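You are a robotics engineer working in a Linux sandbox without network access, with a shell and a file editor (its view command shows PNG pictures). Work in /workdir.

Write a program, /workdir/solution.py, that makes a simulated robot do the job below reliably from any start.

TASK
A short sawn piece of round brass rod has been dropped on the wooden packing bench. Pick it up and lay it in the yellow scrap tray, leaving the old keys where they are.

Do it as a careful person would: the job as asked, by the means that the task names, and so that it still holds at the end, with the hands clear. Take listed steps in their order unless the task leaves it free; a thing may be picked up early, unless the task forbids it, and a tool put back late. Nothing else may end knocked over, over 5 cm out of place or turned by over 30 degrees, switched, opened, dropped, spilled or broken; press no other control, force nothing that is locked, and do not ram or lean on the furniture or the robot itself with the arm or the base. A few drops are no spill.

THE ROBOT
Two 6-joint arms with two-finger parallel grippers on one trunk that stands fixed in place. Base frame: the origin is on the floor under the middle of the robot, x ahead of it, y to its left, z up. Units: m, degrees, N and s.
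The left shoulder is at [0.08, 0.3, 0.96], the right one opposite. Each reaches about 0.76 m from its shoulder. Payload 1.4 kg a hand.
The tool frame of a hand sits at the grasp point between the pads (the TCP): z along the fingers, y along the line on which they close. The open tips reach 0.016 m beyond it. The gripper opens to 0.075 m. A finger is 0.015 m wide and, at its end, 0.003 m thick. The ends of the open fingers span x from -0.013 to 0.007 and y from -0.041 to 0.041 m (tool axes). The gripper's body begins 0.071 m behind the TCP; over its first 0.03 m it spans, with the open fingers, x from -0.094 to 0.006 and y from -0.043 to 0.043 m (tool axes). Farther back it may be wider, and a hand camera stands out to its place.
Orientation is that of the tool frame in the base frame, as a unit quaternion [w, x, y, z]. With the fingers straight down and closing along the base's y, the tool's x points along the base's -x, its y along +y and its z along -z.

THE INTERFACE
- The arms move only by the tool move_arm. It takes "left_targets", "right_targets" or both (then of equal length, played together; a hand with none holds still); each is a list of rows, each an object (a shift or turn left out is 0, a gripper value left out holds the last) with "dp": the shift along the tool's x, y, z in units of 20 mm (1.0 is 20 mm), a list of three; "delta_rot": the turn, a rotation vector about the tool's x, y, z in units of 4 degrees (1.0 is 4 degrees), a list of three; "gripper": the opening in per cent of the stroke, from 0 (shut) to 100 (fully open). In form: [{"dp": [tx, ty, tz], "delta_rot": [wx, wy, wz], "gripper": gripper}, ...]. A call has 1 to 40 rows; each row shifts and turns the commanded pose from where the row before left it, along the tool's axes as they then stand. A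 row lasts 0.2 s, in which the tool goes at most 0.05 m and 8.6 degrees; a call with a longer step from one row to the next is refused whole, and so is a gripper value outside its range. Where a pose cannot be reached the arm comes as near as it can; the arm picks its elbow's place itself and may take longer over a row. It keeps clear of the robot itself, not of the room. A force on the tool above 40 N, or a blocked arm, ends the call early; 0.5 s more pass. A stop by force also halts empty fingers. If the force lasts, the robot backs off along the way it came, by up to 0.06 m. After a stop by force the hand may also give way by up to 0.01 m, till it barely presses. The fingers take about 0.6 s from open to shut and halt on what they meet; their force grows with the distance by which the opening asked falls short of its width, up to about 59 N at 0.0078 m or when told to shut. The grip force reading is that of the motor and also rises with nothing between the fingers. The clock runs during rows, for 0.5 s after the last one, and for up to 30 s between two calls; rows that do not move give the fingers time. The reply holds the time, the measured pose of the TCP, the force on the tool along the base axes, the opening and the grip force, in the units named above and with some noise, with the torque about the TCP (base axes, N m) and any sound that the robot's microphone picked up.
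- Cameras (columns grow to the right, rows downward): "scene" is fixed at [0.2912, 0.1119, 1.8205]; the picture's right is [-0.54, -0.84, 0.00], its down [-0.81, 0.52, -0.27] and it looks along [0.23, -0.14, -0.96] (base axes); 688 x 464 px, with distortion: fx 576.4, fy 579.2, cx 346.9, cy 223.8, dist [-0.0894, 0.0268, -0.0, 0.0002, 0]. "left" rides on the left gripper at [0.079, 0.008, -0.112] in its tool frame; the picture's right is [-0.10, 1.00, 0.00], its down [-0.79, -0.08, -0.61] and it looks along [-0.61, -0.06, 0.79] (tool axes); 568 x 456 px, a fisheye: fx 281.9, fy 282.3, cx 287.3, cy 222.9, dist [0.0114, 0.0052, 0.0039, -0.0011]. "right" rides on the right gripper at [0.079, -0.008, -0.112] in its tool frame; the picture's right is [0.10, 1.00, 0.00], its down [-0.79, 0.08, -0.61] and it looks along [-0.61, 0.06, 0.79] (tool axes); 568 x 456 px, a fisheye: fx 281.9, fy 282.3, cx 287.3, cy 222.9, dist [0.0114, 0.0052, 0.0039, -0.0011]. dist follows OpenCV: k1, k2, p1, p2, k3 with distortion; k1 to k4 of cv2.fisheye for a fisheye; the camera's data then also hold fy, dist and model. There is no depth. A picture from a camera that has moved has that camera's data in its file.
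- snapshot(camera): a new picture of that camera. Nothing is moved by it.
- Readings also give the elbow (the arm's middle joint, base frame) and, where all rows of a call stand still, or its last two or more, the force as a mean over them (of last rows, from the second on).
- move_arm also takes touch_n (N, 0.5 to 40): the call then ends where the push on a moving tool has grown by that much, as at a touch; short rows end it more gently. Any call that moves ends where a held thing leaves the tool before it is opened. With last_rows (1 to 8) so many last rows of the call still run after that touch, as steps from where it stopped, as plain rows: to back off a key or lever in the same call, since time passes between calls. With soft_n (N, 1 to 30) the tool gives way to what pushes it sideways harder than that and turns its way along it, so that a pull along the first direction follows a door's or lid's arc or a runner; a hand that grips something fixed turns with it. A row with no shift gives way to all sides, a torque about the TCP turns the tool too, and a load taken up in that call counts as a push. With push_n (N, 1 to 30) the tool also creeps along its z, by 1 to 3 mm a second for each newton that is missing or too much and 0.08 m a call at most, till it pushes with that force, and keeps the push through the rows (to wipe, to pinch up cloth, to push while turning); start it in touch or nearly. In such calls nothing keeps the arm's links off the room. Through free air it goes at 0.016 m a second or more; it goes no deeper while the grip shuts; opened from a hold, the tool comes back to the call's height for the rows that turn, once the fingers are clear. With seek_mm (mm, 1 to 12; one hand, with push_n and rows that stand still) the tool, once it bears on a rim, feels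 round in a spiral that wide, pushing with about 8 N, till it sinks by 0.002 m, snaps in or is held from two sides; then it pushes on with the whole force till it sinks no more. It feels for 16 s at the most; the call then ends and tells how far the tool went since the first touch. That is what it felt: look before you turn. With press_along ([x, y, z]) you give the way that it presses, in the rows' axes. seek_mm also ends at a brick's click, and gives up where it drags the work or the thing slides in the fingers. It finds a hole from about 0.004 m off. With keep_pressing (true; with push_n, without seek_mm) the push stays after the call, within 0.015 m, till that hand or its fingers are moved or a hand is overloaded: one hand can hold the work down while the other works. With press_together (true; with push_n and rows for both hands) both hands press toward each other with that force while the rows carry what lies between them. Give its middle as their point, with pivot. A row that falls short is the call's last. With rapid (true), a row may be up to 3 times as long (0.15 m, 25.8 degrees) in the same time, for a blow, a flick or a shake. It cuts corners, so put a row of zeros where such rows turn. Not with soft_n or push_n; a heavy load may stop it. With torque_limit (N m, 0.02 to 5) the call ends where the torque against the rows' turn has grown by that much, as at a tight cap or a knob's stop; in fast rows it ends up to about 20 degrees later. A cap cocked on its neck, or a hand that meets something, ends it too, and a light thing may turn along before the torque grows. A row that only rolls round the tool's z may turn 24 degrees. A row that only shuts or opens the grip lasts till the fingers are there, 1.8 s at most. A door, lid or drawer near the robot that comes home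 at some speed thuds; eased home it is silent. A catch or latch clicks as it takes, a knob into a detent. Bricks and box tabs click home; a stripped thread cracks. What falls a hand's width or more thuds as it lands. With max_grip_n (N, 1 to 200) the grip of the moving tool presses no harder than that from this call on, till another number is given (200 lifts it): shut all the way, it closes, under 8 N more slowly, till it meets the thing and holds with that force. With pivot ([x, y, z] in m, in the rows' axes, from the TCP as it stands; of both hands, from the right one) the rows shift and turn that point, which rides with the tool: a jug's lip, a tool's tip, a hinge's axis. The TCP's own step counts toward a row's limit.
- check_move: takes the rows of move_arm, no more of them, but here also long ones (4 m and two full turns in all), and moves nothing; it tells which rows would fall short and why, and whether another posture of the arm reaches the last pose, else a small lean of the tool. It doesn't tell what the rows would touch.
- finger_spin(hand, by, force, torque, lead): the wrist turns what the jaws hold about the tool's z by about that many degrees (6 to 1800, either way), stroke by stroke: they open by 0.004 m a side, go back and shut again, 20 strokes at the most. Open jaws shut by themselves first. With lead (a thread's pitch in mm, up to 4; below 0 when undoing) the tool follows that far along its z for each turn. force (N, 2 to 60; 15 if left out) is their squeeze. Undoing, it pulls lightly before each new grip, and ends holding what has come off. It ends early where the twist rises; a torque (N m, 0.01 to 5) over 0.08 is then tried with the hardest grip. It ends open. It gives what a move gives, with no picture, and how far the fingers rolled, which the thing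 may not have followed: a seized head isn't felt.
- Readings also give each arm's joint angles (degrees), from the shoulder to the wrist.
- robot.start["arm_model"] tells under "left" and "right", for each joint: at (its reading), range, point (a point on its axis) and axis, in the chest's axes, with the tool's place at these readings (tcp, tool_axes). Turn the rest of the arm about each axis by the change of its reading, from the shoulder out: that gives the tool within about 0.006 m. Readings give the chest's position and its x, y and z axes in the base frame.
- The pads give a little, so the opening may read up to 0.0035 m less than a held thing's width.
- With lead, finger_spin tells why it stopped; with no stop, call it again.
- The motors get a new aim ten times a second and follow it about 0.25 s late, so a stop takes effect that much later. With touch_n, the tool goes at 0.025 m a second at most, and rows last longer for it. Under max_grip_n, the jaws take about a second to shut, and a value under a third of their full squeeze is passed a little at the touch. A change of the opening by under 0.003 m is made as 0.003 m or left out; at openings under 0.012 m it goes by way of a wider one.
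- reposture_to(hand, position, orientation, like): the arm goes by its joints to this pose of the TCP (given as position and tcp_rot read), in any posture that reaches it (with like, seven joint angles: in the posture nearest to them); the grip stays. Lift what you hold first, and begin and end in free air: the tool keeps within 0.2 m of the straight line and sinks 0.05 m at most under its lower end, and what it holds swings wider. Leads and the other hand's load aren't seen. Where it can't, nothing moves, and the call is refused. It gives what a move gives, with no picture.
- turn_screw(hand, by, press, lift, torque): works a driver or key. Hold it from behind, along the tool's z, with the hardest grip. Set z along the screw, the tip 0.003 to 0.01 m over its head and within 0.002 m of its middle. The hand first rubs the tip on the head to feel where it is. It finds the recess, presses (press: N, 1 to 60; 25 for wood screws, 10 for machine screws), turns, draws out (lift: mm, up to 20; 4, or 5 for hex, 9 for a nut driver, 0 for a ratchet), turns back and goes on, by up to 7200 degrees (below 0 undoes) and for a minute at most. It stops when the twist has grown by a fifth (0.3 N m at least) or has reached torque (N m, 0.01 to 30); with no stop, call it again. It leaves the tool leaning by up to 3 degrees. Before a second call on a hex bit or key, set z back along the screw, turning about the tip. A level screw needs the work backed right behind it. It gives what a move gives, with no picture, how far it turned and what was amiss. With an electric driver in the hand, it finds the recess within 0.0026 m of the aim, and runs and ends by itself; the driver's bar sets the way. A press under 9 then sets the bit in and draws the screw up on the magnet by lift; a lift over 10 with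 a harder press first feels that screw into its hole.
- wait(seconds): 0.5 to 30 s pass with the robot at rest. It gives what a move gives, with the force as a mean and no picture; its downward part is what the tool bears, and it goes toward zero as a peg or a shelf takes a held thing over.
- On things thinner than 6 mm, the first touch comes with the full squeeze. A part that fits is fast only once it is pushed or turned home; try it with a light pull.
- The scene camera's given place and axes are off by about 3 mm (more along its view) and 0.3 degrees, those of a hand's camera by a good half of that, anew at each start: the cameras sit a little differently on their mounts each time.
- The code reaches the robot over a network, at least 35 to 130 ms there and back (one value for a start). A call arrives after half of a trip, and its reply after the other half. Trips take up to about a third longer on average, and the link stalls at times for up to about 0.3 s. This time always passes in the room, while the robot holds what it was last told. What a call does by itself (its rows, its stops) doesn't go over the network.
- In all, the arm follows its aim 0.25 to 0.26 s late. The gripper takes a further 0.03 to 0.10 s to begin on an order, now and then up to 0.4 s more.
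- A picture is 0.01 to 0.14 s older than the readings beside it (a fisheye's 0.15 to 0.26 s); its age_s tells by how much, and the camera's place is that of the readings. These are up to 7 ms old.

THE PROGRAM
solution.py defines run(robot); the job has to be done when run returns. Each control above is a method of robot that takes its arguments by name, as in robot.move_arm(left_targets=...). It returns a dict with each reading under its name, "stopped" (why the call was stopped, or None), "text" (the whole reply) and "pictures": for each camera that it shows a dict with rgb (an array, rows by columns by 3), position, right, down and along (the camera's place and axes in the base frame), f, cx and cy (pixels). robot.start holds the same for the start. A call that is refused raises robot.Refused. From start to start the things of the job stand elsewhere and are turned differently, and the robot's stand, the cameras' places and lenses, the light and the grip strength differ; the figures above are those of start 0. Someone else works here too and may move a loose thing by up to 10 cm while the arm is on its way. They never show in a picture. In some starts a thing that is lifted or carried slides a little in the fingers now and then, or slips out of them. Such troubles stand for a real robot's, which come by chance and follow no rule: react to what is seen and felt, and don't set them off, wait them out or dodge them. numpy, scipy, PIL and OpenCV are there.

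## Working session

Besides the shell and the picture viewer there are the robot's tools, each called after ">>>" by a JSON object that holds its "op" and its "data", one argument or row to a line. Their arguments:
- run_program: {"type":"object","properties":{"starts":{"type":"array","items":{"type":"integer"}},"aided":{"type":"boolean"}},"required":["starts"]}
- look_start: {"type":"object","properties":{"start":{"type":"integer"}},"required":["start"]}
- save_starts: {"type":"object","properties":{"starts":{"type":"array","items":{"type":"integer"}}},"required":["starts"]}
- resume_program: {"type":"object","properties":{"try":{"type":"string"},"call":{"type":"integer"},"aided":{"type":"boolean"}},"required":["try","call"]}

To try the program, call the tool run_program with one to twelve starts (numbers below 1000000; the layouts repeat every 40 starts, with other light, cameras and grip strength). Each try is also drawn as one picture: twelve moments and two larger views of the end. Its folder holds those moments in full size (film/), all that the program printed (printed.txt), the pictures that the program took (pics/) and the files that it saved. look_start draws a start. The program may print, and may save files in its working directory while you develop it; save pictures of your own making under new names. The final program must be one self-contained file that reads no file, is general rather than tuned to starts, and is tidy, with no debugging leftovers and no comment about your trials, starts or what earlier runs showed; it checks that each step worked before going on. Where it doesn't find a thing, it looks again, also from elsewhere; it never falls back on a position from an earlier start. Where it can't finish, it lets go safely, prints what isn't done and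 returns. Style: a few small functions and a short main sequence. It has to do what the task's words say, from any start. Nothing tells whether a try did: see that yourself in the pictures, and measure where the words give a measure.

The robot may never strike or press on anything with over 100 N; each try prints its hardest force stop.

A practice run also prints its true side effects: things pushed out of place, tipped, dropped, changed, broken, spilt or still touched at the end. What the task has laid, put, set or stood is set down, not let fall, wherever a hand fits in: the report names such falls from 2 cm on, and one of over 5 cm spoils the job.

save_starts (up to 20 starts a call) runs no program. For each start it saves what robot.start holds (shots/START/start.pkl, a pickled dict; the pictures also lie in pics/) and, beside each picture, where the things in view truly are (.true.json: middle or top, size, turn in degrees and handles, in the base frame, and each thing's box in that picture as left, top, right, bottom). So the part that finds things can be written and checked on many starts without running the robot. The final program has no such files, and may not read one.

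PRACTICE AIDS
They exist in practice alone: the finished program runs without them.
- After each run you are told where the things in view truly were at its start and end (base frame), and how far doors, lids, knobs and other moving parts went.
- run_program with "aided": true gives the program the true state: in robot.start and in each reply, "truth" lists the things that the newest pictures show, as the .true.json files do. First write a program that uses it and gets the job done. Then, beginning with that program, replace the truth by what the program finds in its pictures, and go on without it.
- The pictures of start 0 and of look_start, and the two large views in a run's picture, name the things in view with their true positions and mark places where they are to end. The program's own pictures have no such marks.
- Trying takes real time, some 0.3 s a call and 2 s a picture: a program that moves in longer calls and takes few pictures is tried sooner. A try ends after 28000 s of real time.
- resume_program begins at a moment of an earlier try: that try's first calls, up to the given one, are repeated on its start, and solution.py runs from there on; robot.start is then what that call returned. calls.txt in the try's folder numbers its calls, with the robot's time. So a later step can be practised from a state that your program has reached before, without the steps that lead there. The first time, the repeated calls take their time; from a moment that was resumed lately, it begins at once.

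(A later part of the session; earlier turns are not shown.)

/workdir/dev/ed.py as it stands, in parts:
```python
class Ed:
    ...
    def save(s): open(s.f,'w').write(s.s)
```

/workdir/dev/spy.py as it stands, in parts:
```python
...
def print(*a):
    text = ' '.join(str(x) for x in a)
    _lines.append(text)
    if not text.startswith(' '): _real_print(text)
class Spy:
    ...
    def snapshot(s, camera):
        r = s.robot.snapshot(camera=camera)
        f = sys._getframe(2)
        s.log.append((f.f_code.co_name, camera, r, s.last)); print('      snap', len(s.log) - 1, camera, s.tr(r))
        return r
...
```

View /workdir/runs/027_start2013/film.png

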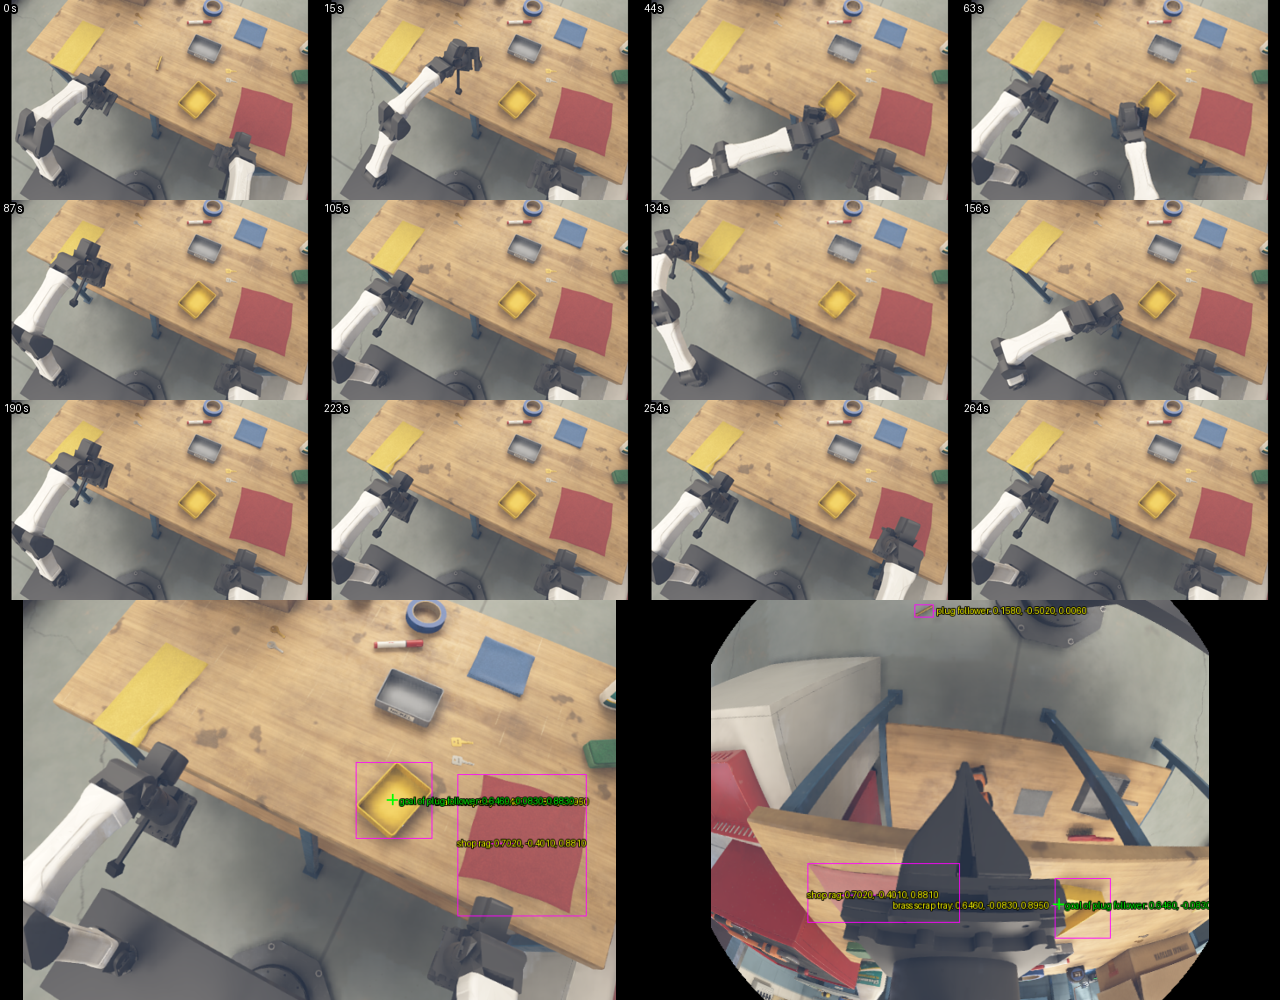

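```bash
cd /workdir && cp solution.py dev/final_v1.py && ls runs/027_start2013/pics | grep png | tr '\n' ' '; cat runs/027_start2013/calls.txt | tr '\n' ';' | cut -c1-3000
```

```text
000_left.png 000_right.png 000_scene.png 006_scene.png 010_left.png 011_scene.png 025_scene.png 036_scene.png 040_right.png 041_scene.png 053_scene.png 057_scene.png 058_left.png 062_scene.png 068_left.png 069_scene.png 073_scene.png 077_scene.png 078_left.png 081_scene.png 087_left.png 088_scene.png 102_scene.png 105_scene.png 106_left.png 109_scene.png 110_left.png 116_left.png 117_scene.png 120_scene.png 123_scene.png 124_left.png 127_scene.png 128_left.png 134_left.png 135_scene.png 147_scene.png 150_scene.png 151_left.png 154_scene.png 155_left.png 158_scene.png 159_left.png 164_scene.png 165_right.png 168_scene.png 169_right.png 172_scene.png 173_right.png 1 1.4 s move_arm;2 3.0 s move_arm;3 4.4 s move_arm;4 6.0 s move_arm;5 6.0 s snapshot;6 10.2 s move_arm;7 14.4 s move_arm;8 14.5 s snapshot;9 14.7 s snapshot;10 17.8 s move_arm;11 19.0 s move_arm;12 20.2 s move_arm;13 21.2 s move_arm;14 22.2 s move_arm;15 23.0 s move_arm;16 25.4 s move_arm;17 28.2 s move_arm;18 32.1 s move_arm;19 32.9 s move_arm;20 33.0 s snapshot;21 36.2 s move_arm;22 37.5 s move_arm;23 38.6 s move_arm;24 39.6 s move_arm;25 40.9 s move_arm;26 43.3 s move_arm;27 44.2 s move_arm;28 47.9 s move_arm;29 48.0 s snapshot;30 53.4 s move_arm;31 57.3 s move_arm;32 57.4 s snapshot;33 57.6 s snapshot;34 60.7 s move_arm;35 61.9 s move_arm;36 63.1 s move_arm;37 64.1 s move_arm;38 65.1 s move_arm;39 67.8 s move_arm;40 71.0 s move_arm;41 72.0 s move_arm;42 75.6 s move_arm;43 75.7 s snapshot;44 78.3 s move_arm;45 81.7 s move_arm;46 81.8 s snapshot;47 82.2 s snapshot;48 83.6 s move_arm;49 87.0 s move_arm;50 87.0 s snapshot;51 88.5 s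 move_arm;52 90.7 s move_arm;53 93.0 s move_arm;54 97.4 s move_arm;55 97.4 s snapshot;56 97.6 s snapshot;57 100.5 s move_arm;58 104.8 s move_arm;59 104.8 s snapshot;60 107.3 s move_arm;61 110.7 s move_arm;62 110.8 s snapshot;63 111.1 s snapshot;64 112.5 s move_arm;65 115.9 s move_arm;66 116.0 s snapshot;67 117.5 s move_arm;68 119.7 s move_arm;69 122.2 s move_arm;70 126.6 s move_arm;71 126.8 s snapshot;72 126.9 s snapshot;73 129.8 s move_arm;74 131.0 s move_arm;75 132.0 s move_arm;76 133.2 s move_arm;77 134.4 s move_arm;78 142.0 s move_arm;79 143.0 s move_arm;80 144.2 s move_arm;81 145.6 s move_arm;82 150.0 s move_arm;83 150.1 s snapshot;84 152.6 s move_arm;85 156.0 s move_arm;86 156.1 s snapshot;87 156.4 s snapshot;88 157.8 s move_arm;89 161.2 s move_arm;90 161.3 s snapshot;91 161.7 s snapshot;92 163.0 s move_arm;93 165.2 s move_arm;94 167.6 s move_arm;95 171.4 s move_arm;96 171.5 s snapshot;97 171.7 s snapshot;98 174.7 s move_arm;99 178.3 s move_arm;100 178.3 s snapshot;101 180.9 s move_arm;102 184.3 s move_arm;103 184.4 s snapshot;104 184.7 s snapshot;105 186.1 s move_arm;106 189.6 s move_arm;107 189.7 s snapshot;108 190.0 s snapshot;109 191.4 s move_arm;110 193.6 s move_arm;111 196.1 s move_arm;112 199.8 s move_arm;113 199.9 s snapshot;114 200.1 s snapshot;115 202.8 s move_arm;116 204.0 s move_arm;117 205.2 s move_arm;118 206.4 s move_arm;119 207.2 s move_arm;120 215.0 s move_arm;121 216.2 s move_arm;122 217.4 s move_arm;123 218.8 s move_arm;124 222.4 s move_arm;125 222.5 s snapshot;126 225.1 s move_arm;127 228.5 s move_arm;128 228.7 s snapshot;129 229.1 s snapshot;130 230.4 s move_arm;131 234.2 s move_arm;132 234.3 s snapshot;133 234.8 s snapshot;134 236.1 s move_arm;135 239.5 s move_arm;136 239.6 s snapshot;137 240.0 s snapshot;138 241.3 s move_arm;139 244.3 s move_arm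;140 245.1 s move_arm;141 248.6 s move_arm;142 248.7 s snapshot;143 249.2 s snapshot;144 250.5 s move_arm;145 253.9 s move_arm;146 254.0 s snapshot;147 254.4 s snapshot;148 255.8 s move_arm;149 259.2 s move_arm;150 259.3 s snapshot;151 259.7 s snapsho
```

```bash
cd /workdir && cat dev/main.py dev/spy.py > solution.py && echo ok
```

```text
ok
```

>>> {"op": "run_program", "data": {
  "starts": [2013,2001,2002,2003,2015,2014],
  "aided": true
}}

```text
start 2013: the program ran to its end; ended at 219 s after 115 calls; force stops 0; side effects: none; picture: runs/028_start2013/film.png
truly, at the start (base frame, m): plug follower middle [0.743, 0.163, 0.886], turned -169.0 degrees; brass scrap tray top [0.646, -0.083, 0.883], turned -16.0 degrees; shop rag middle [0.702, -0.401, 0.881], its own corners [[0.55, -0.285, 0.881], [0.583, -0.543, 0.881], [0.844, -0.513, 0.881], [0.812, -0.256, 0.883]], 100% lying open; brass scrap tray middle [0.646, -0.083, 0.895], turned -16.0 degrees; polishing cloth middle [0.65, 0.601, 0.881], its own corners [[0.498, 0.677, 0.881], [0.499, 0.673, 0.883], [0.799, 0.673, 0.883], [0.799, 0.674, 0.881]], 52% lying open; old key middle [0.82, -0.199, 0.881], turned -76.0 degrees
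truly, at the end (base frame, m): plug follower middle [0.639, -0.063, 0.889], turned 158.0 degrees; brass scrap tray top [0.646, -0.083, 0.883], turned -16.0 degrees; brass scrap tray middle [0.646, -0.083, 0.895], turned -16.0 degrees; shop rag middle [0.702, -0.401, 0.881], its own corners [[0.55, -0.285, 0.881], [0.583, -0.543, 0.881], [0.844, -0.513, 0.881], [0.812, -0.256, 0.883]], 100% lying open
Setback: the left hand missed the rod or caught something else with it.
Setback: a move of the right arm ended early (stopped in row 8 (right hand): the held thing left the tool; the commanded pose is now the measured one).
Done: the rod lies in the yellow tray.

start 2001: the program ran to its end; ended at 149 s after 77 calls; force stops 0; side effects: none; picture: runs/028_start2001/film.png
truly, at the start (base frame, m): plug follower middle [0.516, 0.151, 0.886], turned 31.0 degrees; brass scrap tray top [0.627, -0.089, 0.883], turned 96.0 degrees; shop rag middle [0.652, -0.451, 0.881], its own corners [[0.5, -0.335, 0.881], [0.533, -0.593, 0.881], [0.794, -0.563, 0.881], [0.762, -0.306, 0.883]], 100% lying open; brass scrap tray middle [0.627, -0.089, 0.895], turned 96.0 degrees; polishing cloth middle [0.6, 0.551, 0.881], its own corners [[0.448, 0.627, 0.881], [0.449, 0.623, 0.883], [0.749, 0.623, 0.883], [0.749, 0.624, 0.881]], 52% lying open; old key middle [0.77, -0.249, 0.881], turned -76.0 degrees; old key middle [0.82, -0.229, 0.881], turned -65.0 degrees; old key middle [0.832, 0.331, 0.881], turned -100.0 degrees
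truly, at the end (base frame, m): plug follower middle [0.653, -0.086, 0.889], turned 95.0 degrees; brass scrap tray top [0.625, -0.089, 0.883], turned 95.0 degrees; shop rag middle [0.652, -0.451, 0.881], its own corners [[0.5, -0.335, 0.881], [0.533, -0.593, 0.881], [0.794, -0.563, 0.881], [0.762, -0.306, 0.883]], 100% lying open; brass scrap tray middle [0.625, -0.089, 0.895], turned 95.0 degrees; polishing cloth middle [0.6, 0.551, 0.881], its own corners [[0.448, 0.627, 0.881], [0.449, 0.623, 0.883], [0.749, 0.623, 0.883], [0.749, 0.624, 0.881]], 52% lying open
Setback: a move of the right arm ended early (stopped in row 8 (right hand): the held thing left the tool; the commanded pose is now the measured one).
Setback: the right hand missed the rod or caught something else with it.
Done: the rod lies in the yellow tray.

start 2002: the program ran to its end; ended at 52 s after 28 calls; force stops 0; side effects: none; picture: runs/028_start2002/film.png
truly, at the start (base frame, m): plug follower middle [0.59, 0.301, 0.886], turned -145.0 degrees; brass scrap tray top [0.519, -0.092, 0.883], turned -109.0 degrees; brass scrap tray middle [0.519, -0.092, 0.895], turned -109.0 degrees; shop rag middle [0.652, -0.401, 0.881], its own corners [[0.5, -0.285, 0.881], [0.533, -0.543, 0.881], [0.794, -0.513, 0.881], [0.762, -0.256, 0.883]], 100% lying open; polishing cloth middle [0.6, 0.601, 0.881], its own corners [[0.448, 0.677, 0.881], [0.449, 0.673, 0.883], [0.749, 0.673, 0.883], [0.749, 0.674, 0.881]], 52% lying open; old key middle [0.77, -0.199, 0.881], turned -76.0 degrees; old key middle [0.795, 0.381, 0.881], turned -100.0 degrees; old key middle [0.82, -0.179, 0.881], turned -65.0 degrees
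truly, at the end (base frame, m): plug follower middle [0.543, -0.103, 0.889], turned 73.0 degrees; brass scrap tray top [0.515, -0.091, 0.883], turned -109.0 degrees; brass scrap tray middle [0.515, -0.091, 0.895], turned -109.0 degrees; shop rag middle [0.652, -0.401, 0.881], its own corners [[0.5, -0.285, 0.881], [0.533, -0.543, 0.881], [0.794, -0.513, 0.881], [0.762, -0.256, 0.883]], 100% lying open; polishing cloth middle [0.6, 0.601, 0.881], its own corners [[0.448, 0.677, 0.881], [0.449, 0.673, 0.883], [0.749, 0.673, 0.883], [0.749, 0.674, 0.881]], 52% lying open
Done: the rod lies in the yellow tray.

start 2003: the program ran to its end; ended at 139 s after 77 calls; force stops 0; side effects: none; picture: runs/028_start2003/film.png
truly, at the start (base frame, m): plug follower middle [0.592, 0.004, 0.886], turned -57.0 degrees; brass scrap tray top [0.664, -0.133, 0.883], turned -23.0 degrees; brass scrap tray middle [0.664, -0.133, 0.895], turned -23.0 degrees; polishing cloth middle [0.65, 0.501, 0.881], its own corners [[0.498, 0.577, 0.881], [0.499, 0.573, 0.883], [0.799, 0.573, 0.883], [0.799, 0.574, 0.881]], 52% lying open; shop rag middle [0.702, -0.501, 0.881], its own corners [[0.55, -0.385, 0.881], [0.583, -0.643, 0.881], [0.844, -0.613, 0.881], [0.812, -0.356, 0.883]], 100% lying open; old key middle [0.82, -0.299, 0.881], turned -76.0 degrees; old key middle [0.82, 0.213, 0.881], turned -100.0 degrees
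truly, at the end (base frame, m): plug follower middle [0.671, -0.115, 0.889], turned -23.0 degrees; brass scrap tray top [0.664, -0.135, 0.883], turned -23.0 degrees; brass scrap tray middle [0.664, -0.135, 0.895], turned -23.0 degrees; polishing cloth middle [0.65, 0.501, 0.881], its own corners [[0.498, 0.577, 0.881], [0.499, 0.573, 0.883], [0.799, 0.573, 0.883], [0.799, 0.574, 0.881]], 52% lying open; shop rag middle [0.702, -0.501, 0.881], its own corners [[0.55, -0.385, 0.881], [0.583, -0.643, 0.881], [0.844, -0.613, 0.881], [0.812, -0.356, 0.883]], 100% lying open
Setback: the right hand missed the rod or caught something else with it.
Done: the rod lies in the yellow tray.

start 2015: the program ran to its end; ended at 77 s after 40 calls; force stops 0; side effects: none; picture: runs/028_start2015/film.png
truly, at the start (base frame, m): plug follower middle [0.645, 0.218, 0.886], turned 121.0 degrees; brass scrap tray top [0.653, -0.055, 0.883], turned -62.0 degrees; shop rag middle [0.652, -0.451, 0.881], its own corners [[0.5, -0.335, 0.881], [0.533, -0.593, 0.881], [0.794, -0.563, 0.881], [0.762, -0.306, 0.883]], 100% lying open; polishing cloth middle [0.6, 0.551, 0.881], its own corners [[0.448, 0.627, 0.881], [0.449, 0.623, 0.883], [0.749, 0.623, 0.883], [0.749, 0.624, 0.881]], 52% lying open; brass scrap tray middle [0.653, -0.055, 0.895], turned -62.0 degrees; old key middle [0.77, -0.249, 0.881], turned -76.0 degrees; old key middle [0.805, 0.331, 0.881], turned -100.0 degrees; old key middle [0.82, -0.229, 0.881], turned -65.0 degrees
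truly, at the end (base frame, m): plug follower middle [0.677, -0.057, 0.889], turned 84.0 degrees; brass scrap tray top [0.652, -0.055, 0.883], turned -62.0 degrees; shop rag middle [0.652, -0.451, 0.881], its own corners [[0.5, -0.335, 0.881], [0.533, -0.593, 0.881], [0.794, -0.563, 0.881], [0.762, -0.306, 0.883]], 100% lying open; polishing cloth middle [0.6, 0.551, 0.881], its own corners [[0.448, 0.627, 0.881], [0.449, 0.623, 0.883], [0.749, 0.623, 0.883], [0.749, 0.624, 0.881]], 52% lying open; brass scrap tray middle [0.652, -0.055, 0.895], turned -62.0 degrees
Setback: a move of the left arm ended early (stopped in row 8 (left hand): the held thing left the tool; the commanded pose is now the measured one).
Done: the rod lies in the yellow tray.

start 2014: the program ran to its end; ended at 117 s after 63 calls; force stops 0; side effects: none; picture: runs/028_start2014/film.png
truly, at the start (base frame, m): plug follower middle [0.614, 0.21, 0.886], turned -151.0 degrees; brass scrap tray top [0.648, -0.063, 0.883], turned 87.0 degrees; shop rag middle [0.652, -0.401, 0.881], its own corners [[0.5, -0.285, 0.881], [0.533, -0.543, 0.881], [0.794, -0.513, 0.881], [0.762, -0.256, 0.883]], 100% lying open; brass scrap tray middle [0.648, -0.063, 0.895], turned 87.0 degrees; polishing cloth middle [0.6, 0.601, 0.881], its own corners [[0.448, 0.677, 0.881], [0.449, 0.673, 0.883], [0.749, 0.673, 0.883], [0.749, 0.674, 0.881]], 52% lying open; old key middle [0.77, -0.199, 0.881], turned -76.0 degrees; old key middle [0.82, -0.179, 0.881], turned -65.0 degrees
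truly, at the end (base frame, m): plug follower middle [0.663, -0.078, 0.889], turned -94.0 degrees; brass scrap tray top [0.654, -0.059, 0.883], turned 87.0 degrees; shop rag middle [0.652, -0.401, 0.881], its own corners [[0.5, -0.285, 0.881], [0.533, -0.543, 0.881], [0.794, -0.513, 0.881], [0.762, -0.256, 0.883]], 100% lying open; brass scrap tray middle [0.654, -0.059, 0.895], turned 87.0 degrees; polishing cloth middle [0.6, 0.601, 0.881], its own corners [[0.448, 0.677, 0.881], [0.449, 0.673, 0.883], [0.749, 0.673, 0.883], [0.749, 0.674, 0.881]], 52% lying open
Setback: a move of the right arm ended early (stopped in row 10 (right hand): the held thing left the tool; the commanded pose is now the measured one).
Done: the rod lies in the yellow tray.
```

```bash
cd /workdir && for s in 2013 2001 2003 2015 2014; do echo "=== $s"; grep -v "travel\.\|sink\.\|pick_up\.\|let_go\|   tray\|   height" runs/028_start$s/log.txt | sed 's/stopped in row \([0-9]*\) (\(left\|right\) hand): the held thing left the tool; the commanded pose is now the measured one/SLIP\1/; s/Thing(xy=array(//g; s/, score=[^)]*)*//g; s/  */ /g' | cut -c1-170; done
```

```text
=== 2013
 snap 0 scene ROD [0.743, 0.163, 0.886] y-169.0 t0
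 survey [0.7416, 0.1632]), heading=10 [ 0.644, -0.084]), heading=165
 grip left 10.0 [ 0.7097 0.1537 0.8982 8.6521 45. -20. ] 0.02 0.07
 snap 1 left ROD [0.743, 0.163, 0.886] y-169.0 t0
 sideways [-0.0001 0.002 0. 0. 0. 0. ] 0.13918899 [ 0.7097 0.1537 0.9102 8.6521 45. -20. ]
 snap 2 scene ROD [0.743, 0.163, 0.886] y-169.0 t0
 25.3 l shut.2.1 [0.714, 0.1558, 0.8903] e[ 4. 0. 17.] F[-2. 0. 3.] w0.0000 g40 ROD [0.827, 0.169, 0.886] y-170.0 t0
Setback: the left hand missed the rod or caught something else with it.
 snap 3 scene ROD [0.827, 0.169, 0.886] y-170.0 t0
 survey [0.8221, 0.1685]), heading=10 [ 0.644, -0.084]), heading=165
 draw left 10.030094831507526 [ 0.7977 0.1628 0.899 85.2081 0. -68. ] [-0.1196 0.01 0. 0. 0. 0. ] 0
 snap 4 left ROD [0.827, 0.169, 0.886] y-170.0 t0
 sideways [ 0.0034 -0.0067 0. 0. 0. 0. ] 0.117178164 [ 0.7977 0.1628 0.899 85.2081 0. -68. ]
 snap 5 scene ROD [0.827, 0.169, 0.886] y-170.0 t0
 56.2 l draw_nearer.3.9 [0.6885, 0.1762, 0.893] e[10. 3. 22.] F[6. 0. 0.] w0.0000 g41 ROD [0.827, 0.168, 0.886] y-170.0 t0
 snap 6 scene ROD [0.827, 0.168, 0.886] y-170.0 t0
 survey [0.8231, 0.1686]), heading=10 [ 0.644, -0.084]), heading=165
 draw left 10.065497333901115 [ 0.7987 0.1629 0.899 85.2268 0. -68. ] [-0.1196 0.01 0. 0. 0. 0. ] 1
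 snap 7 left ROD [0.827, 0.168, 0.886] y-170.0 t0
 sideways [ 0.0027 -0.0062 0. 0. 0. 0. ] 0.12988473 [ 0.7996 0.1739 0.899 85.2268 0. -68. ]
 snap 8 scene ROD [0.827, 0.168, 0.886] y-170.0 t0
 84.8 l draw_nearer.4.6 [0.6911, 0.1872, 0.8938] e[11. 3. 25.] F[ 7. 0. -0.] w0.0000 g41 ROD [0.827, 0.168, 0.886] y-169.0 t0
 snap 9 scene ROD [0.827, 0.168, 0.886] y-169.0 t0
 survey [0.8244, 0.1678]), heading=15 [ 0.646, -0.084]), heading=165
 draw left 10.400711233179827 [ 0.8005 0.16 0.899 90.1848 0. -68. ] [-0.12 -0.0004 0. 0. 0. 0. ] 2
 snap 10 left ROD [0.827, 0.168, 0.886] y-169.0 t0
 sideways [ 0.0049 -0.007 0. 0. 0. 0. ] 0.09708074 [ 0.8006 0.149 0.899 90.1848 0. -68. ]
 snap 11 scene ROD [0.827, 0.168, 0.886] y-169.0 t0
 112.9 l draw_nearer.4.4 [0.69, 0.1505, 0.8937] e[ 9. 2. 23.] F[ 6. -2. -0.] w0.0000 g41 ROD [0.829, 0.168, 0.886] y-169.0 t0
 snap 12 scene ROD [0.829, 0.168, 0.886] y-169.0 t0
 survey [0.8256, 0.168 ]), heading=15 [ 0.646, -0.084]), heading=165
 draw left 10.448299850388347 [ 0.8018 0.1603 0.899 90.2179 0. -68. ] [-0.12 -0.0005 0. 0. 0. 0. ] 3
 snap 13 left ROD [0.829, 0.168, 0.886] y-169.0 t0
 sideways [ 0.0025 -0.0045 0. 0. 0. 0. ] 0.10282597 [ 0.8018 0.1603 0.899 90.2179 0. -63. ]
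 snap 14 scene ROD [0.829, 0.168, 0.886] y-169.0 t0
 140.0 l draw_nearer.3.9 [0.6913, 0.1609, 0.8927] e[ 9. 1. 20.] F[ 6. -0. -0.] w0.0000 g41 ROD [0.732, 0.164, 0.886] y-172.0 t0
 snap 15 scene ROD [0.731, 0.164, 0.886] y-172.0 t0
 survey [0.7287, 0.1644]), heading=5 [ 0.644, -0.084]), heading=165
 grip left 6.9 [ 0.697 0.1592 0.8977 3.5395 45. -12. ] 0.02 0.07
 snap 16 left ROD [0.731, 0.164, 0.886] y-172.0 t0
 sideways [0.0001 0.003 0. 0. 0. 0. ] 0.13648514 [ 0.697 0.1592 0.905 3.5395 45. -12. ]
 snap 17 scene ROD [0.731, 0.164, 0.886] y-172.0 t0
 166.4 l shut.2.7 [0.7025, 0.1616, 0.8932] e[ 5. -1. 21.] F[0. 0. 4.] w0.0120 g53 ROD [0.733, 0.162, 0.887] y-178.0 t13
 169.0 l lift.1.3 [0.6767, 0.1677, 0.9518] e[-5. 2. -1.] F[-4. 0. -1.] w0.0120 g53 ROD [0.706, 0.167, 0.942] y-178.0 t13
 lay 11.18876693865729 [ 0.491 -0.0285 0.8963 16.3287 45. 0. ] felt -0.004475309805996197 rod [ 0.5102 -0.0229] [ 0.644, -0.084]), heading=165
 172.9 l hover.0.7 [0.4885, -0.0267, 0.951] e[-2. 2. -1.] F[-7. 9. -5.] w0.0120 g53 ROD [0.516, -0.022, 0.935] y-164.0 t7
 173.7 l hover.0.7 [0.4891, -0.0278, 0.9348] e[-2. 1. 3.] F[ 3. -2. 1.] w0.0120 g53 ROD [0.517, -0.022, 0.918] y-164.0 t7
 snap 18 scene ROD [0.517, -0.022, 0.918] y-164.0 t7
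 184.7 l lift.0.3 [0.4917, -0.0257, 0.9628] e[1. 3. 4.] F[ 6. -8. 3.] w0.0288 g0 ROD [0.521, -0.021, 0.886] y-163.0 t0
 snap 19 scene ROD [0.521, -0.021, 0.886] y-163.0 t0
 survey [ 0.5191, -0.0207]), heading=15 [ 0.644, -0.084]), heading=165
 grip right 0.1 [ 0.5104 -0.0232 0.8968 16.3173 40. 0. ] 0 0.07
 snap 20 right ROD [0.521, -0.021, 0.886] y-163.0 t0
 sideways [-0.0014 0.004 0. 0. 0. 0. ] 0.1235005 [ 0.5104 -0.0232 0.8968 16.3173 40. 0. ]
 snap 21 scene ROD [0.521, -0.021, 0.886] y-163.0 t0
 208.7 r shut.3.0 [0.5128, -0.011, 0.9002] e[ 4. 8. 21.] F[-1. -0. 6.] w0.0111 g53 ROD [0.519, -0.011, 0.886] y-163.0 t30
 211.3 r lift.1.5 [0.5052, -0.0182, 0.9509] e[-4. 1. -9.] F[6. 6. 1.] w0.0111 g52 ROD [0.51, -0.018, 0.935] y-163.0 t32
 lay 0.7513758355685597 [ 0.6353 -0.0748 0.8984 -15. 40. 15. ] felt 0.003443775642290592 rod [ 0.6353 -0.0748] [ 0.644, -0.084]), heading=165
 214.3 r hover.1.3 [0.6304, -0.0729, 0.969] e[-1. 3. 7.] F[1. 1. 1.] w0.0000 g36 SLIP8 ROD [0.639, -0.063, 0.889] y158.0 t179
Setback: a move of the right arm ended early (SLIP8).
 snap 22 scene ROD [0.639, -0.063, 0.889] y158.0 t179
 survey [ 0.6312, -0.0656]), heading=155 [ 0.644, -0.084]), heading=165
Done: the rod lies in the yellow tray.
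=== 2001
 snap 0 scene ROD [0.516, 0.151, 0.886] y31.0 t0
 survey [0.514, 0.158]), heading=30 [ 0.626, -0.084]), heading=96
 grip right 2.4 [ 0.495 0.15 0.8982 30.2513 40. 12. ] 0.01 0.07
 snap 1 right ROD [0.516, 0.151, 0.886] y31.0 t0
 sideways [ 0.0017 -0.0023 0. 0. 0. 0. ] 0.15775591 [ 0.495 0.15 0.9054 30.2513 40. 12. ]
 snap 2 scene ROD [0.516, 0.151, 0.886] y31.0 t0
 27.0 r shut.3.0 [0.5006, 0.1516, 0.902] e[ 4. 4. 22.] F[ 1. -0. 3.] w0.0113 g53 ROD [0.515, 0.16, 0.886] y30.0 t3
 29.1 r lift.0.7 [0.4901, 0.1396, 0.9403] e[ 4. 2. -22.] F[-5. -5. -1.] w0.0000 g41 SLIP8 ROD [0.503, 0.153, 0.886] y35.0 t0
Setback: a move of the right arm ended early (SLIP8).
 snap 3 scene ROD [0.503, 0.153, 0.886] y35.0 t0
 survey [0.5007, 0.1594]), heading=35 [ 0.626, -0.084]), heading=96
 grip right 1.2 [ 0.4843 0.1488 0.8973 36.1858 40. 4. ] 0.01 0.07
 snap 4 right ROD [0.554, 0.171, 0.886] y35.0 t0
 sideways [ 0.0089 -0.0104 0. 0. 0. 0. ] 0.15840684 [ 0.4843 0.1488 0.8997 36.1858 40. 4. ]
 snap 5 scene ROD [0.561, 0.173, 0.886] y35.0 t0
 55.6 r shut.2.3 [0.4984, 0.1396, 0.8999] e[ 5. 1. 21.] F[-3. -4. 4.] w0.0000 g40 ROD [0.561, 0.173, 0.886] y35.0 t0
Setback: the right hand missed the rod or caught something else with it.
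 snap 6 scene ROD [0.561, 0.173, 0.886] y35.0 t0
 survey [0.56, 0.18]), heading=35 [ 0.626, -0.084]), heading=96
 grip left 0.0 [ 0.5547 0.1761 0.8974 36.5043 30. 0. ] 0 0.07
 snap 7 left ROD [0.561, 0.173, 0.886] y35.0 t0
 sideways [ 0.0051 -0.0076 0. 0. 0. 0. ] 0.13352306 [ 0.5547 0.1761 0.8974 36.5043 30. 0. ]
 snap 8 scene ROD [0.561, 0.173, 0.886] y35.0 t0
 82.2 l shut.2.1 [0.5642, 0.1674, 0.8971] e[ 4. -1. 20.] F[-5. 1. 5.] w0.0113 g53 ROD [0.564, 0.17, 0.886] y33.0 t0
 84.8 l lift.1.4 [0.5563, 0.1688, 0.9471] e[ -3. 0. -10.] F[ 6. -2. 1.] w0.0113 g53 ROD [0.556, 0.172, 0.935] y33.0 t3
 lay 7.448266427745414 [ 0.4715 -0.0608 0.899 29.7449 30. -15. ] felt -0.00025640646055102856 rod [ 0.4715 -0.0608] [ 0.626, -0.084]), heading=96
 88.3 l hover.0.7 [0.4703, -0.0596, 0.9564] e[-1. 1. -2.] F[ 0. 2. -0.] w0.0113 g52 ROD [0.473, -0.058, 0.942] y26.0 t12
 89.4 l hover.1.9 [0.4675, -0.058, 0.9241] e[ -4. 3. -15.] F[ 10. -10. 2.] w0.0113 g53 ROD [0.47, -0.055, 0.908] y26.0 t11
 snap 9 scene ROD [0.47, -0.055, 0.909] y26.0 t11
 99.8 l lift.2.0 [0.4701, -0.0584, 0.9508] e[ -1. 2. -14.] F[ 8. -10. 2.] w0.0283 g0 ROD [0.479, -0.062, 0.886] y27.0 t0
 snap 10 scene ROD [0.479, -0.062, 0.886] y27.0 t0
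 survey [ 0.4776, -0.0551]), heading=25 [ 0.626, -0.084]), heading=96
 grip right 0.0 [ 0.4739 -0.0569 0.8974 25.3881 20. 0. ] 0 0.07
 snap 11 right ROD [0.479, -0.062, 0.886] y27.0 t0
 sideways [ 0.0028 -0.005 0. 0. 0. 0. ] 0.112995 [ 0.4739 -0.0569 0.8974 25.3881 20. 0. ]
 snap 12 scene ROD [0.479, -0.062, 0.886] y27.0 t0
 124.2 r shut.2.5 [0.4801, -0.0604, 0.8972] e[ 3. 2. 21.] F[-4. -2. 7.] w0.0113 g53 ROD [0.479, -0.061, 0.886] y25.0 t0
 127.1 r lift.0.6 [0.4773, -0.0629, 0.9519] e[ 1. -1. -5.] F[9. 6. 3.] w0.0113 g53 ROD [0.475, -0.063, 0.939] y25.0 t3
 lay 1.890983685461748 [ 0.6388 -0.0883 0.8993 96. 20. -30. ] felt -0.00022922293585425635 rod [ 0.6388 -0.0883] [ 0.626, -0.084]), heading=96
 131.0 r hover.0.6 [0.633, -0.0903, 0.9562] e[-1. -0. -3.] F[-9. -2. -2.] w0.0113 g53 ROD [0.637, -0.091, 0.946] y95.0 t29
 131.9 r hover.0.4 [0.6388, -0.0881, 0.9434] e[-0. 0. 4.] F[6. 3. 2.] w0.0113 g53 ROD [0.643, -0.088, 0.933] y94.0 t30
 snap 13 scene ROD [0.642, -0.089, 0.931] y94.0 t30
 143.1 r lift.0.3 [0.6286, -0.0928, 0.9679] e[-1. -1. -0.] F[4. 1. 1.] w0.0283 g0 ROD [0.653, -0.086, 0.889] y95.0 t0 TRAY [0.625, -0.089] y95.0
 snap 14 scene ROD [0.653, -0.086, 0.889] y95.0 t0
 survey [ 0.6423, -0.0859]), heading=95 [ 0.624, -0.084]), heading=96
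Done: the rod lies in the yellow tray.
=== 2003
 snap 0 scene ROD [0.592, 0.004, 0.886] y-57.0 t0
 survey [0.6025, 0.0068]), heading=125 [ 0.676, -0.13 ]), heading=159
 grip right 6.6 [ 0.592 0.0097 0.8968 -10.5145 45. 4. ] 0 0.07
 snap 1 right ROD [0.592, 0.004, 0.886] y-57.0 t0
 sideways [0.0007 0.0099 0. 0. 0. 0. ] 0.121331416 [ 0.592 0.0097 0.8993 -10.5145 45. 4. ]
 snap 2 scene ROD [0.592, 0.004, 0.886] y-57.0 t0
 24.5 r shut.2.7 [0.5917, 0.0104, 0.9035] e[-1. -9. 21.] F[-9. -6. 3.] w0.0000 g40 ROD [0.677, -0.018, 0.886] y-57.0 t0
Setback: the right hand missed the rod or caught something else with it.
 snap 3 scene ROD [0.677, -0.018, 0.886] y-57.0 t0
 survey [ 0.6875, -0.0157]), heading=125 [ 0.676, -0.13 ]), heading=156
 draw left 0.9993386315715576 [ 0.7031 -0.0219 0.9019 68.2925 0. -56. ] [-0.1115 0.0444 0. 0. 0. 0. ] 0
 snap 4 left ROD [0.677, -0.018, 0.886] y-57.0 t0
 sideways [ 0.0019 -0.0053 0. 0. 0. 0. ] 0.14355448 [ 0.7031 -0.0219 0.9019 68.2925 0. -56. ]
 snap 5 scene ROD [0.677, -0.018, 0.886] y-57.0 t0
 51.7 l draw_nearer.4.2 [0.6021, 0.0181, 0.9027] e[11. -4. 20.] F[ 9. -4. -0.] w0.0000 g44 ROD [0.602, 0.012, 0.886] y-56.0 t0
 snap 6 scene ROD [0.599, 0.013, 0.886] y-55.0 t0
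 survey [0.6086, 0.0159]), heading=125 [ 0.676, -0.13 ]), heading=156
 grip left 0.6 [ 0.5968 0.0307 0.8968 -47.3757 40. 0. ] 0.01 0.07
 snap 7 left ROD [0.599, 0.013, 0.886] y-55.0 t0
 sideways [-0.0066 -0.0054 0. 0. 0. 0. ] 0.13002957 [ 0.5968 0.0307 0.8968 -47.3757 40. 0. ]
 snap 8 scene ROD [0.599, 0.013, 0.886] y-55.0 t0
 75.6 l shut.2.8 [0.597, 0.0254, 0.9061] e[ 7. 0. 21.] F[-6. 4. 3.] w0.0112 g60 ROD [0.612, 0.02, 0.886] y-42.0 t2
 78.2 l lift.0.5 [0.5837, 0.0305, 0.9697] e[-1. 2. 4.] F[-10. 5. -2.] w0.0112 g60 ROD [0.597, 0.026, 0.948] y-42.0 t3
 lay 10.031854212178407 [ 0.5401 -0.0466 0.8984 27.4744 40. -15. ] felt 0.009343775642290608 rod [ 0.5489 -0.042 ] [ 0.676, -0.13 ]), heading=156
 81.6 l hover.0.9 [0.529, -0.0395, 0.9632] e[-1. 0. -5.] F[-4. 3. -2.] w0.0112 g60 ROD [0.555, -0.021, 0.945] y31.0 t13
 82.3 l hover.0.8 [0.5348, -0.0445, 0.9514] e[-3. 0. 4.] F[-10. 10. -5.] w0.0112 g60 ROD [0.561, -0.026, 0.933] y31.0 t14
 snap 9 scene ROD [0.561, -0.026, 0.933] y31.0 t14
 93.0 l lift.0.7 [0.5288, -0.038, 0.9757] e[-1. 1. 8.] F[-0. 1. 2.] w0.0281 g0 ROD [0.568, -0.031, 0.886] y32.0 t0
 snap 10 scene ROD [0.568, -0.031, 0.886] y32.0 t0
 survey [ 0.5777, -0.0275]), heading=35 [ 0.676, -0.13 ]), heading=156
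 grip right 0.5 [ 0.5619 -0.0381 0.8968 32.7638 40. 0. ] 0.01 0.07
 snap 11 right ROD [0.568, -0.031, 0.886] y32.0 t0
 sideways [-0.0029 0.0039 0. 0. 0. 0. ] 0.15873182 [ 0.5619 -0.0381 0.8968 32.7638 40. 0. ]
 snap 12 scene ROD [0.568, -0.031, 0.886] y32.0 t0
 116.6 r shut.2.3 [0.5644, -0.033, 0.9023] e[ 5. 1. 22.] F[-2. -2. 4.] w0.0112 g60 ROD [0.572, -0.035, 0.886] y34.0 t1
 119.3 r lift.0.8 [0.5577, -0.0365, 0.9617] e[-1. -2. -1.] F[6. 1. 2.] w0.0112 g60 ROD [0.564, -0.039, 0.944] y34.0 t3
 lay 1.7782222438384079 [ 0.6598 -0.1155 0.8984 -24. 40. 15. ] felt 0.005543775642290583 rod [ 0.6689 -0.1195] [ 0.676, -0.13 ]), heading=156
 122.3 r hover.0.7 [0.6415, -0.1177, 0.9658] e[-2. 3. 2.] F[6. 3. 2.] w0.0112 g60 ROD [0.647, -0.121, 0.947] y-21.0 t15
 123.1 r hover.0.9 [0.6473, -0.1157, 0.9436] e[-4. 2. -0.] F[-7. -2. -2.] w0.0112 g61 ROD [0.653, -0.119, 0.926] y-22.0 t15
 snap 13 scene ROD [0.653, -0.119, 0.925] y-22.0 t15
 133.7 r lift.0.6 [0.6387, -0.1203, 0.9779] e[-1. 1. 6.] F[-1. 0. 1.] w0.0281 g0 ROD [0.671, -0.115, 0.889] y-23.0 t0
 snap 14 scene ROD [0.671, -0.115, 0.889] y-23.0 t0
 survey [ 0.6733, -0.113 ]), heading=155 [ 0.676, -0.132]), heading=159
Done: the rod lies in the yellow tray.
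=== 2015
 snap 0 scene ROD [0.645, 0.218, 0.886] y121.0 t0
 survey [0.6467, 0.2216]), heading=120 [ 0.656, -0.05 ]), heading=117
 grip left 1.2 [ 0.6422 0.2291 0.8981 -47.6138 35. 8. ] 0 0.07
 snap 1 left ROD [0.645, 0.218, 0.886] y121.0 t0
 sideways [-0.0002 -0.0002 0. 0. 0. 0. ] 0.08413047 [ 0.6422 0.2291 0.903 -47.6138 35. 8. ]
 snap 2 scene ROD [0.645, 0.218, 0.886] y121.0 t0
 23.8 l shut.3.0 [0.6477, 0.2241, 0.9081] e[ 6. -5. 22.] F[6. 0. 5.] w0.0112 g52 ROD [0.654, 0.217, 0.887] y130.0 t3
 26.6 l lift.0.2 [0.6226, 0.229, 0.9714] e[-3. -2. 3.] F[-9. 1. -2.] w0.0112 g52 ROD [0.627, 0.223, 0.949] y130.0 t4
 lay 9.465709596242174 [ 0.6491 -0.0463 0.8981 -93. 35. 45. ] felt 0.009962185826072001 rod [ 0.6491 -0.0463] [ 0.656, -0.05 ]), heading=117
 29.3 l hover.31.1 [0.6422, 0.0944, 0.9547] e[ -7. 141. -13.] F[-6. 2. -2.] w0.0000 g40 SLIP8 ROD [0.616, 0.092, 0.886] y130.0 t91
Setback: a move of the left arm ended early (SLIP8).
 snap 3 scene ROD [0.616, 0.092, 0.886] y130.0 t91
 survey [0.617, 0.097]), heading=130 [ 0.656, -0.05 ]), heading=117
 grip left 0.3 [ 0.6119 0.1035 0.8977 -45.0244 35. 4. ] 0 0.07
 snap 4 left ROD [0.616, 0.092, 0.886] y130.0 t91
 sideways [-0.0033 -0.0032 0. 0. 0. 0. ] 0.10820993 [ 0.6119 0.1035 0.9001 -45.0244 35. 4. ]
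 snap 5 scene ROD [0.616, 0.092, 0.886] y130.0 t91
 53.4 l shut.2.1 [0.6119, 0.0976, 0.9073] e[ 3. -3. 20.] F[-8. 2. 2.] w0.0112 g52 ROD [0.622, 0.093, 0.886] y133.0 t89
 56.0 l lift.1.0 [0.5962, 0.1049, 0.9635] e[-1. 1. -4.] F[ 7. -2. 3.] w0.0112 g52 ROD [0.602, 0.101, 0.939] y133.0 t90
 lay 9.465709596242174 [ 0.6491 -0.0463 0.8981 -93. 35. 45. ] felt 0.009627309245042626 rod [ 0.6491 -0.0463] [ 0.656, -0.05 ]), heading=117
 59.7 l hover.1.8 [0.6481, -0.0416, 0.9561] e[ -1. 5. -12.] F[-5. 2. -2.] w0.0112 g52 ROD [0.659, -0.049, 0.93] y85.0 t53
 60.5 l hover.2.5 [0.6466, -0.0412, 0.9265] e[ -2. 5. -21.] F[11. -7. -0.] w0.0112 g52 ROD [0.658, -0.048, 0.899] y85.0 t54
 snap 6 scene ROD [0.658, -0.049, 0.899] y85.0 t54
 70.3 l lift.1.0 [0.6486, -0.0431, 0.9939] e[ 0. 3. 11.] F[-1. 0. 2.] w0.0282 g0 ROD [0.677, -0.057, 0.889] y84.0 t89
 snap 7 scene ROD [0.677, -0.057, 0.889] y84.0 t89
 survey [ 0.6681, -0.0496]), heading=80 [ 0.654, -0.05 ]), heading=117
Done: the rod lies in the yellow tray.
=== 2014
 snap 0 scene ROD [0.614, 0.21, 0.886] y-151.0 t0
 survey [0.6137, 0.2124]), heading=30 [ 0.646, -0.062]), heading=87
 grip left 0.0 [ 0.607 0.2084 0.8971 31.0138 35. 0. ] 0 0.07
 snap 1 left ROD [0.614, 0.21, 0.886] y-151.0 t0
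 sideways [-0.0047 0.0089 0. 0. 0. 0. ] 0.14085312 [ 0.607 0.2084 0.8971 31.0138 35. 0. ]
 snap 2 scene ROD [0.614, 0.21, 0.886] y-151.0 t0
 24.4 l shut.1.7 [0.6037, 0.2194, 0.8882] e[ 1. 2. 20.] F[-5. 2. 4.] w0.0111 g52 ROD [0.61, 0.222, 0.887] y-152.0 t2
 26.9 l lift.1.5 [0.5973, 0.2177, 0.9413] e[-5. 0. -7.] F[ 1. 0. -0.] w0.0111 g52 ROD [0.601, 0.221, 0.936] y-151.0 t3
 lay 8.78466667350687 [ 0.5104 -0.0022 0.8987 33.1113 35. -15. ] felt -0.008921467763081226 rod [ 0.5104 -0.0022] [ 0.646, -0.062]), heading=87
 30.2 l hover.0.9 [0.5059, -0.0004, 0.9487] e[-5. 2. -1.] F[-5. 5. -3.] w0.0111 g52 ROD [0.51, -0.006, 0.945] y-151.0 t18
 31.0 l hover.0.5 [0.5087, -0.0029, 0.9349] e[-2. -1. 5.] F[-2. 3. 1.] w0.0111 g52 ROD [0.513, -0.009, 0.932] y-151.0 t19
 snap 3 scene ROD [0.513, -0.009, 0.932] y-151.0 t19
 42.2 l lift.0.6 [0.5097, -0.0022, 0.9466] e[-1. -0. -6.] F[ 7. -6. 1.] w0.0281 g0 ROD [0.521, -0.015, 0.886] y-151.0 t1
 snap 4 scene ROD [0.521, -0.015, 0.886] y-151.0 t1
 survey [ 0.5195, -0.0124]), heading=30 [ 0.646, -0.062]), heading=87
 grip right 0.0 [ 0.5129 -0.0166 0.8971 32.0405 35. 0. ] 0 0.07
 snap 5 right ROD [0.521, -0.015, 0.886] y-151.0 t1
 sideways [-0.005 0.007 0. 0. 0. 0. ] 0.16179447 [ 0.5129 -0.0166 0.8971 32.0405 35. 0. ]
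 snap 6 scene ROD [0.521, -0.015, 0.886] y-151.0 t1
 66.3 r shut.2.3 [0.5073, -0.0043, 0.9082] e[-1. 5. 21.] F[-3. -3. 4.] w0.0113 g52 ROD [0.517, -0.008, 0.886] y-148.0 t1
 69.1 r lift.1.0 [0.5069, -0.0068, 0.9842] e[-1. 3. 16.] F[1. 0. 0.] w0.0000 g37 SLIP10 ROD [0.503, 0.005, 0.886] y179.0 t90
Setback: a move of the right arm ended early (SLIP10).
 snap 7 scene ROD [0.503, 0.005, 0.886] y179.0 t90
 survey [0.503, 0.008]), heading=0 [ 0.646, -0.062]), heading=87
 grip right 0.0 [ 0.4952 0.008 0.8971 -0.1907 35. 0. ] 0 0.07
 snap 8 right ROD [0.503, 0.005, 0.886] y179.0 t90
 sideways [-0.0006 0.0137 0. 0. 0. 0. ] 0.13957553 [ 0.4952 0.008 0.8971 -0.1907 35. 0. ]
 snap 9 scene ROD [0.503, 0.005, 0.886] y179.0 t90
 93.3 r shut.2.7 [0.4989, 0.0271, 0.9061] e[ 4. 5. 20.] F[-2. -2. 4.] w0.0113 g52 ROD [0.503, 0.015, 0.886] y-180.0 t89
 95.9 r lift.1.7 [0.4926, 0.0215, 0.954] e[ -2. -0. -12.] F[6. 5. 1.] w0.0113 g52 ROD [0.495, 0.008, 0.933] y180.0 t86
 lay 2.519590649904851 [ 0.6579 -0.0732 0.8991 87. 35. -30. ] felt 0.008978532236918801 rod [ 0.6579 -0.0732] [ 0.646, -0.062]), heading=87
 100.4 r hover.1.0 [0.6479, -0.079, 0.9661] e[-1. -2. -2.] F[-11. -4. -4.] w0.0111 g52 ROD [0.646, -0.083, 0.936] y-94.0 t66
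 101.3 r hover.0.8 [0.6554, -0.0767, 0.9505] e[-1. -3. 2.] F[-7. -1. -2.] w0.0111 g51 ROD [0.653, -0.081, 0.921] y-94.0 t66
 snap 10 scene ROD [0.653, -0.081, 0.921] y-94.0 t66
 111.0 r lift.0.5 [0.6399, -0.0795, 0.9877] e[-2. -0. 3.] F[-8. -3. -2.] w0.0281 g0 ROD [0.663, -0.078, 0.889] y-94.0 t90
 snap 11 scene ROD [0.663, -0.078, 0.889] y-94.0 t90
 survey [ 0.6679, -0.0686]), heading=85 [ 0.652, -0.058]), heading=87
Done: the rod lies in the yellow tray.
```

```bash
cd /workdir && cat > solution.py <<'EOF'
def show(r):
    print(r['t'], r['right_position'], r['right_gripper_width'], r.get('stopped'), [(t['centre'], t['yaw'], t['tilt']) for t in r.get('truth') or [] if t['name']=='plug follower'])
def run(robot):
    show(robot.start)
    for _ in range(3): show(robot.snapshot(camera='scene')); show(robot.snapshot(camera='right'))
EOF
```

```text
(no output)
```

>>> {"op": "resume_program", "data": {
  "try": "027_start2013",
  "call": 39,
  "aided": true
}}

```text
start 2013: the program crashed; ended at 68 s after 1 calls; force stops 0; side effects: plug follower is still touched; picture: runs/029_start2013/film.png
truly, at the start (base frame, m): plug follower middle [0.743, 0.163, 0.886], turned -169.0 degrees; brass scrap tray top [0.646, -0.083, 0.883], turned -16.0 degrees; shop rag middle [0.702, -0.401, 0.881], its own corners [[0.55, -0.285, 0.881], [0.583, -0.543, 0.881], [0.844, -0.513, 0.881], [0.812, -0.256, 0.883]], 100% lying open; brass scrap tray middle [0.646, -0.083, 0.895], turned -16.0 degrees; polishing cloth middle [0.65, 0.601, 0.881], its own corners [[0.498, 0.677, 0.881], [0.499, 0.673, 0.883], [0.799, 0.673, 0.883], [0.799, 0.674, 0.881]], 52% lying open; old key middle [0.82, -0.199, 0.881], turned -76.0 degrees
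truly, at the end (base frame, m): plug follower middle [0.517, -0.014, 0.886], turned -163.0 degrees; brass scrap tray top [0.646, -0.083, 0.883], turned -16.0 degrees; brass scrap tray middle [0.646, -0.083, 0.895], turned -16.0 degrees; old key middle [0.82, -0.199, 0.881], turned -76.0 degrees; old key middle [0.87, -0.179, 0.881], turned -65.0 degrees; nickel scrap tray middle [0.92, -0.01, 0.895], turned -90.0 degrees; shop rag middle [0.702, -0.401, 0.881], its own corners [[0.55, -0.285, 0.881], [0.583, -0.543, 0.881], [0.844, -0.513, 0.881], [0.812, -0.256, 0.883]], 100% lying open
67.8 [0.5107, -0.0139, 0.9001] 0.0111 None [([0.517, -0.014, 0.886], -163.0, 89)]
Traceback (most recent call last):
  File "solution.py", line 5, in run
    for _ in range(3): show(robot.snapshot(camera='scene')); show(robot.snapshot(camera='right'))
                       ~~~~^^^^^^^^^^^^^^^^^^^^^^^^^^^^^^^^
  File "solution.py", line 2, in show
    print(r['t'], r['right_position'], r['right_gripper_width'], r.get('stopped'), [(t['centre'], t['yaw'], t['tilt']) for t in r.get('truth') or [] if t['name']=='plug follower'])
          ~^^^^^
KeyError: 't'
```

>>> {"op": "resume_program", "data": {
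  "try": "027_start2013",
  "call": 40,
  "aided": true
}}

```text
start 2013: the program crashed; ended at 71 s after 1 calls; force stops 0; side effects: plug follower is still touched; picture: runs/030_start2013/film.png
truly, at the start (base frame, m): plug follower middle [0.743, 0.163, 0.886], turned -169.0 degrees; brass scrap tray top [0.646, -0.083, 0.883], turned -16.0 degrees; shop rag middle [0.702, -0.401, 0.881], its own corners [[0.55, -0.285, 0.881], [0.583, -0.543, 0.881], [0.844, -0.513, 0.881], [0.812, -0.256, 0.883]], 100% lying open; brass scrap tray middle [0.646, -0.083, 0.895], turned -16.0 degrees; polishing cloth middle [0.65, 0.601, 0.881], its own corners [[0.498, 0.677, 0.881], [0.499, 0.673, 0.883], [0.799, 0.673, 0.883], [0.799, 0.674, 0.881]], 52% lying open; old key middle [0.82, -0.199, 0.881], turned -76.0 degrees
truly, at the end (base frame, m): plug follower middle [0.509, -0.021, 0.935], turned -163.0 degrees; brass scrap tray top [0.646, -0.083, 0.883], turned -16.0 degrees; brass scrap tray middle [0.646, -0.083, 0.895], turned -16.0 degrees; old key middle [0.82, -0.199, 0.881], turned -76.0 degrees; old key middle [0.87, -0.179, 0.881], turned -65.0 degrees; nickel scrap tray middle [0.92, -0.01, 0.895], turned -90.0 degrees; shop rag middle [0.702, -0.401, 0.881], its own corners [[0.55, -0.285, 0.881], [0.583, -0.543, 0.881], [0.844, -0.513, 0.881], [0.812, -0.256, 0.883]], 100% lying open
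70.4 [0.5032, -0.0212, 0.9514] 0.0111 None [([0.509, -0.021, 0.936], -163.0, 91)]
Traceback (most recent call last):
  File "solution.py", line 5, in run
    for _ in range(3): show(robot.snapshot(camera='scene')); show(robot.snapshot(camera='right'))
                       ~~~~^^^^^^^^^^^^^^^^^^^^^^^^^^^^^^^^
  File "solution.py", line 2, in show
    print(r['t'], r['right_position'], r['right_gripper_width'], r.get('stopped'), [(t['centre'], t['yaw'], t['tilt']) for t in r.get('truth') or [] if t['name']=='plug follower'])
          ~^^^^^
KeyError: 't'
```

```bash
cd /workdir && python3 - <<'EOF'
from PIL import Image
d='runs/027_start2013/pics/'
names=['036_scene','053_scene','058_left','078_left']
W=688;H=464
im=Image.new('RGB',(2*W,2*H))
for i,n in enumerate(names): im.paste(Image.open(d+n+'.png'),(i%2*W,i//2*H))
im.save('/tmp/a.png')
EOF
ls runs/027_start2013/film; cat runs/027_start2013/pics/058_left.json
```

```text
00_0s.png
01_15s.png
02_44s.png
03_63s.png
04_87s.png
05_105s.png
06_134s.png
07_156s.png
08_190s.png
09_223s.png
10_254s.png
11_264s.png
{"position": [0.3192, 0.1331, 1.1093], "right": [0.6359, 0.7711, 0.0316], "down": [0.3918, -0.3578, 0.8476], "along": [0.6649, -0.5266, -0.5296], "f": 281.9, "cx": 287.3, "cy": 222.9, "fy": 282.3, "dist": [0.0114, 0.0052, 0.0039, -0.0011], "model": "fisheye", "age_s": 0.162}
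```

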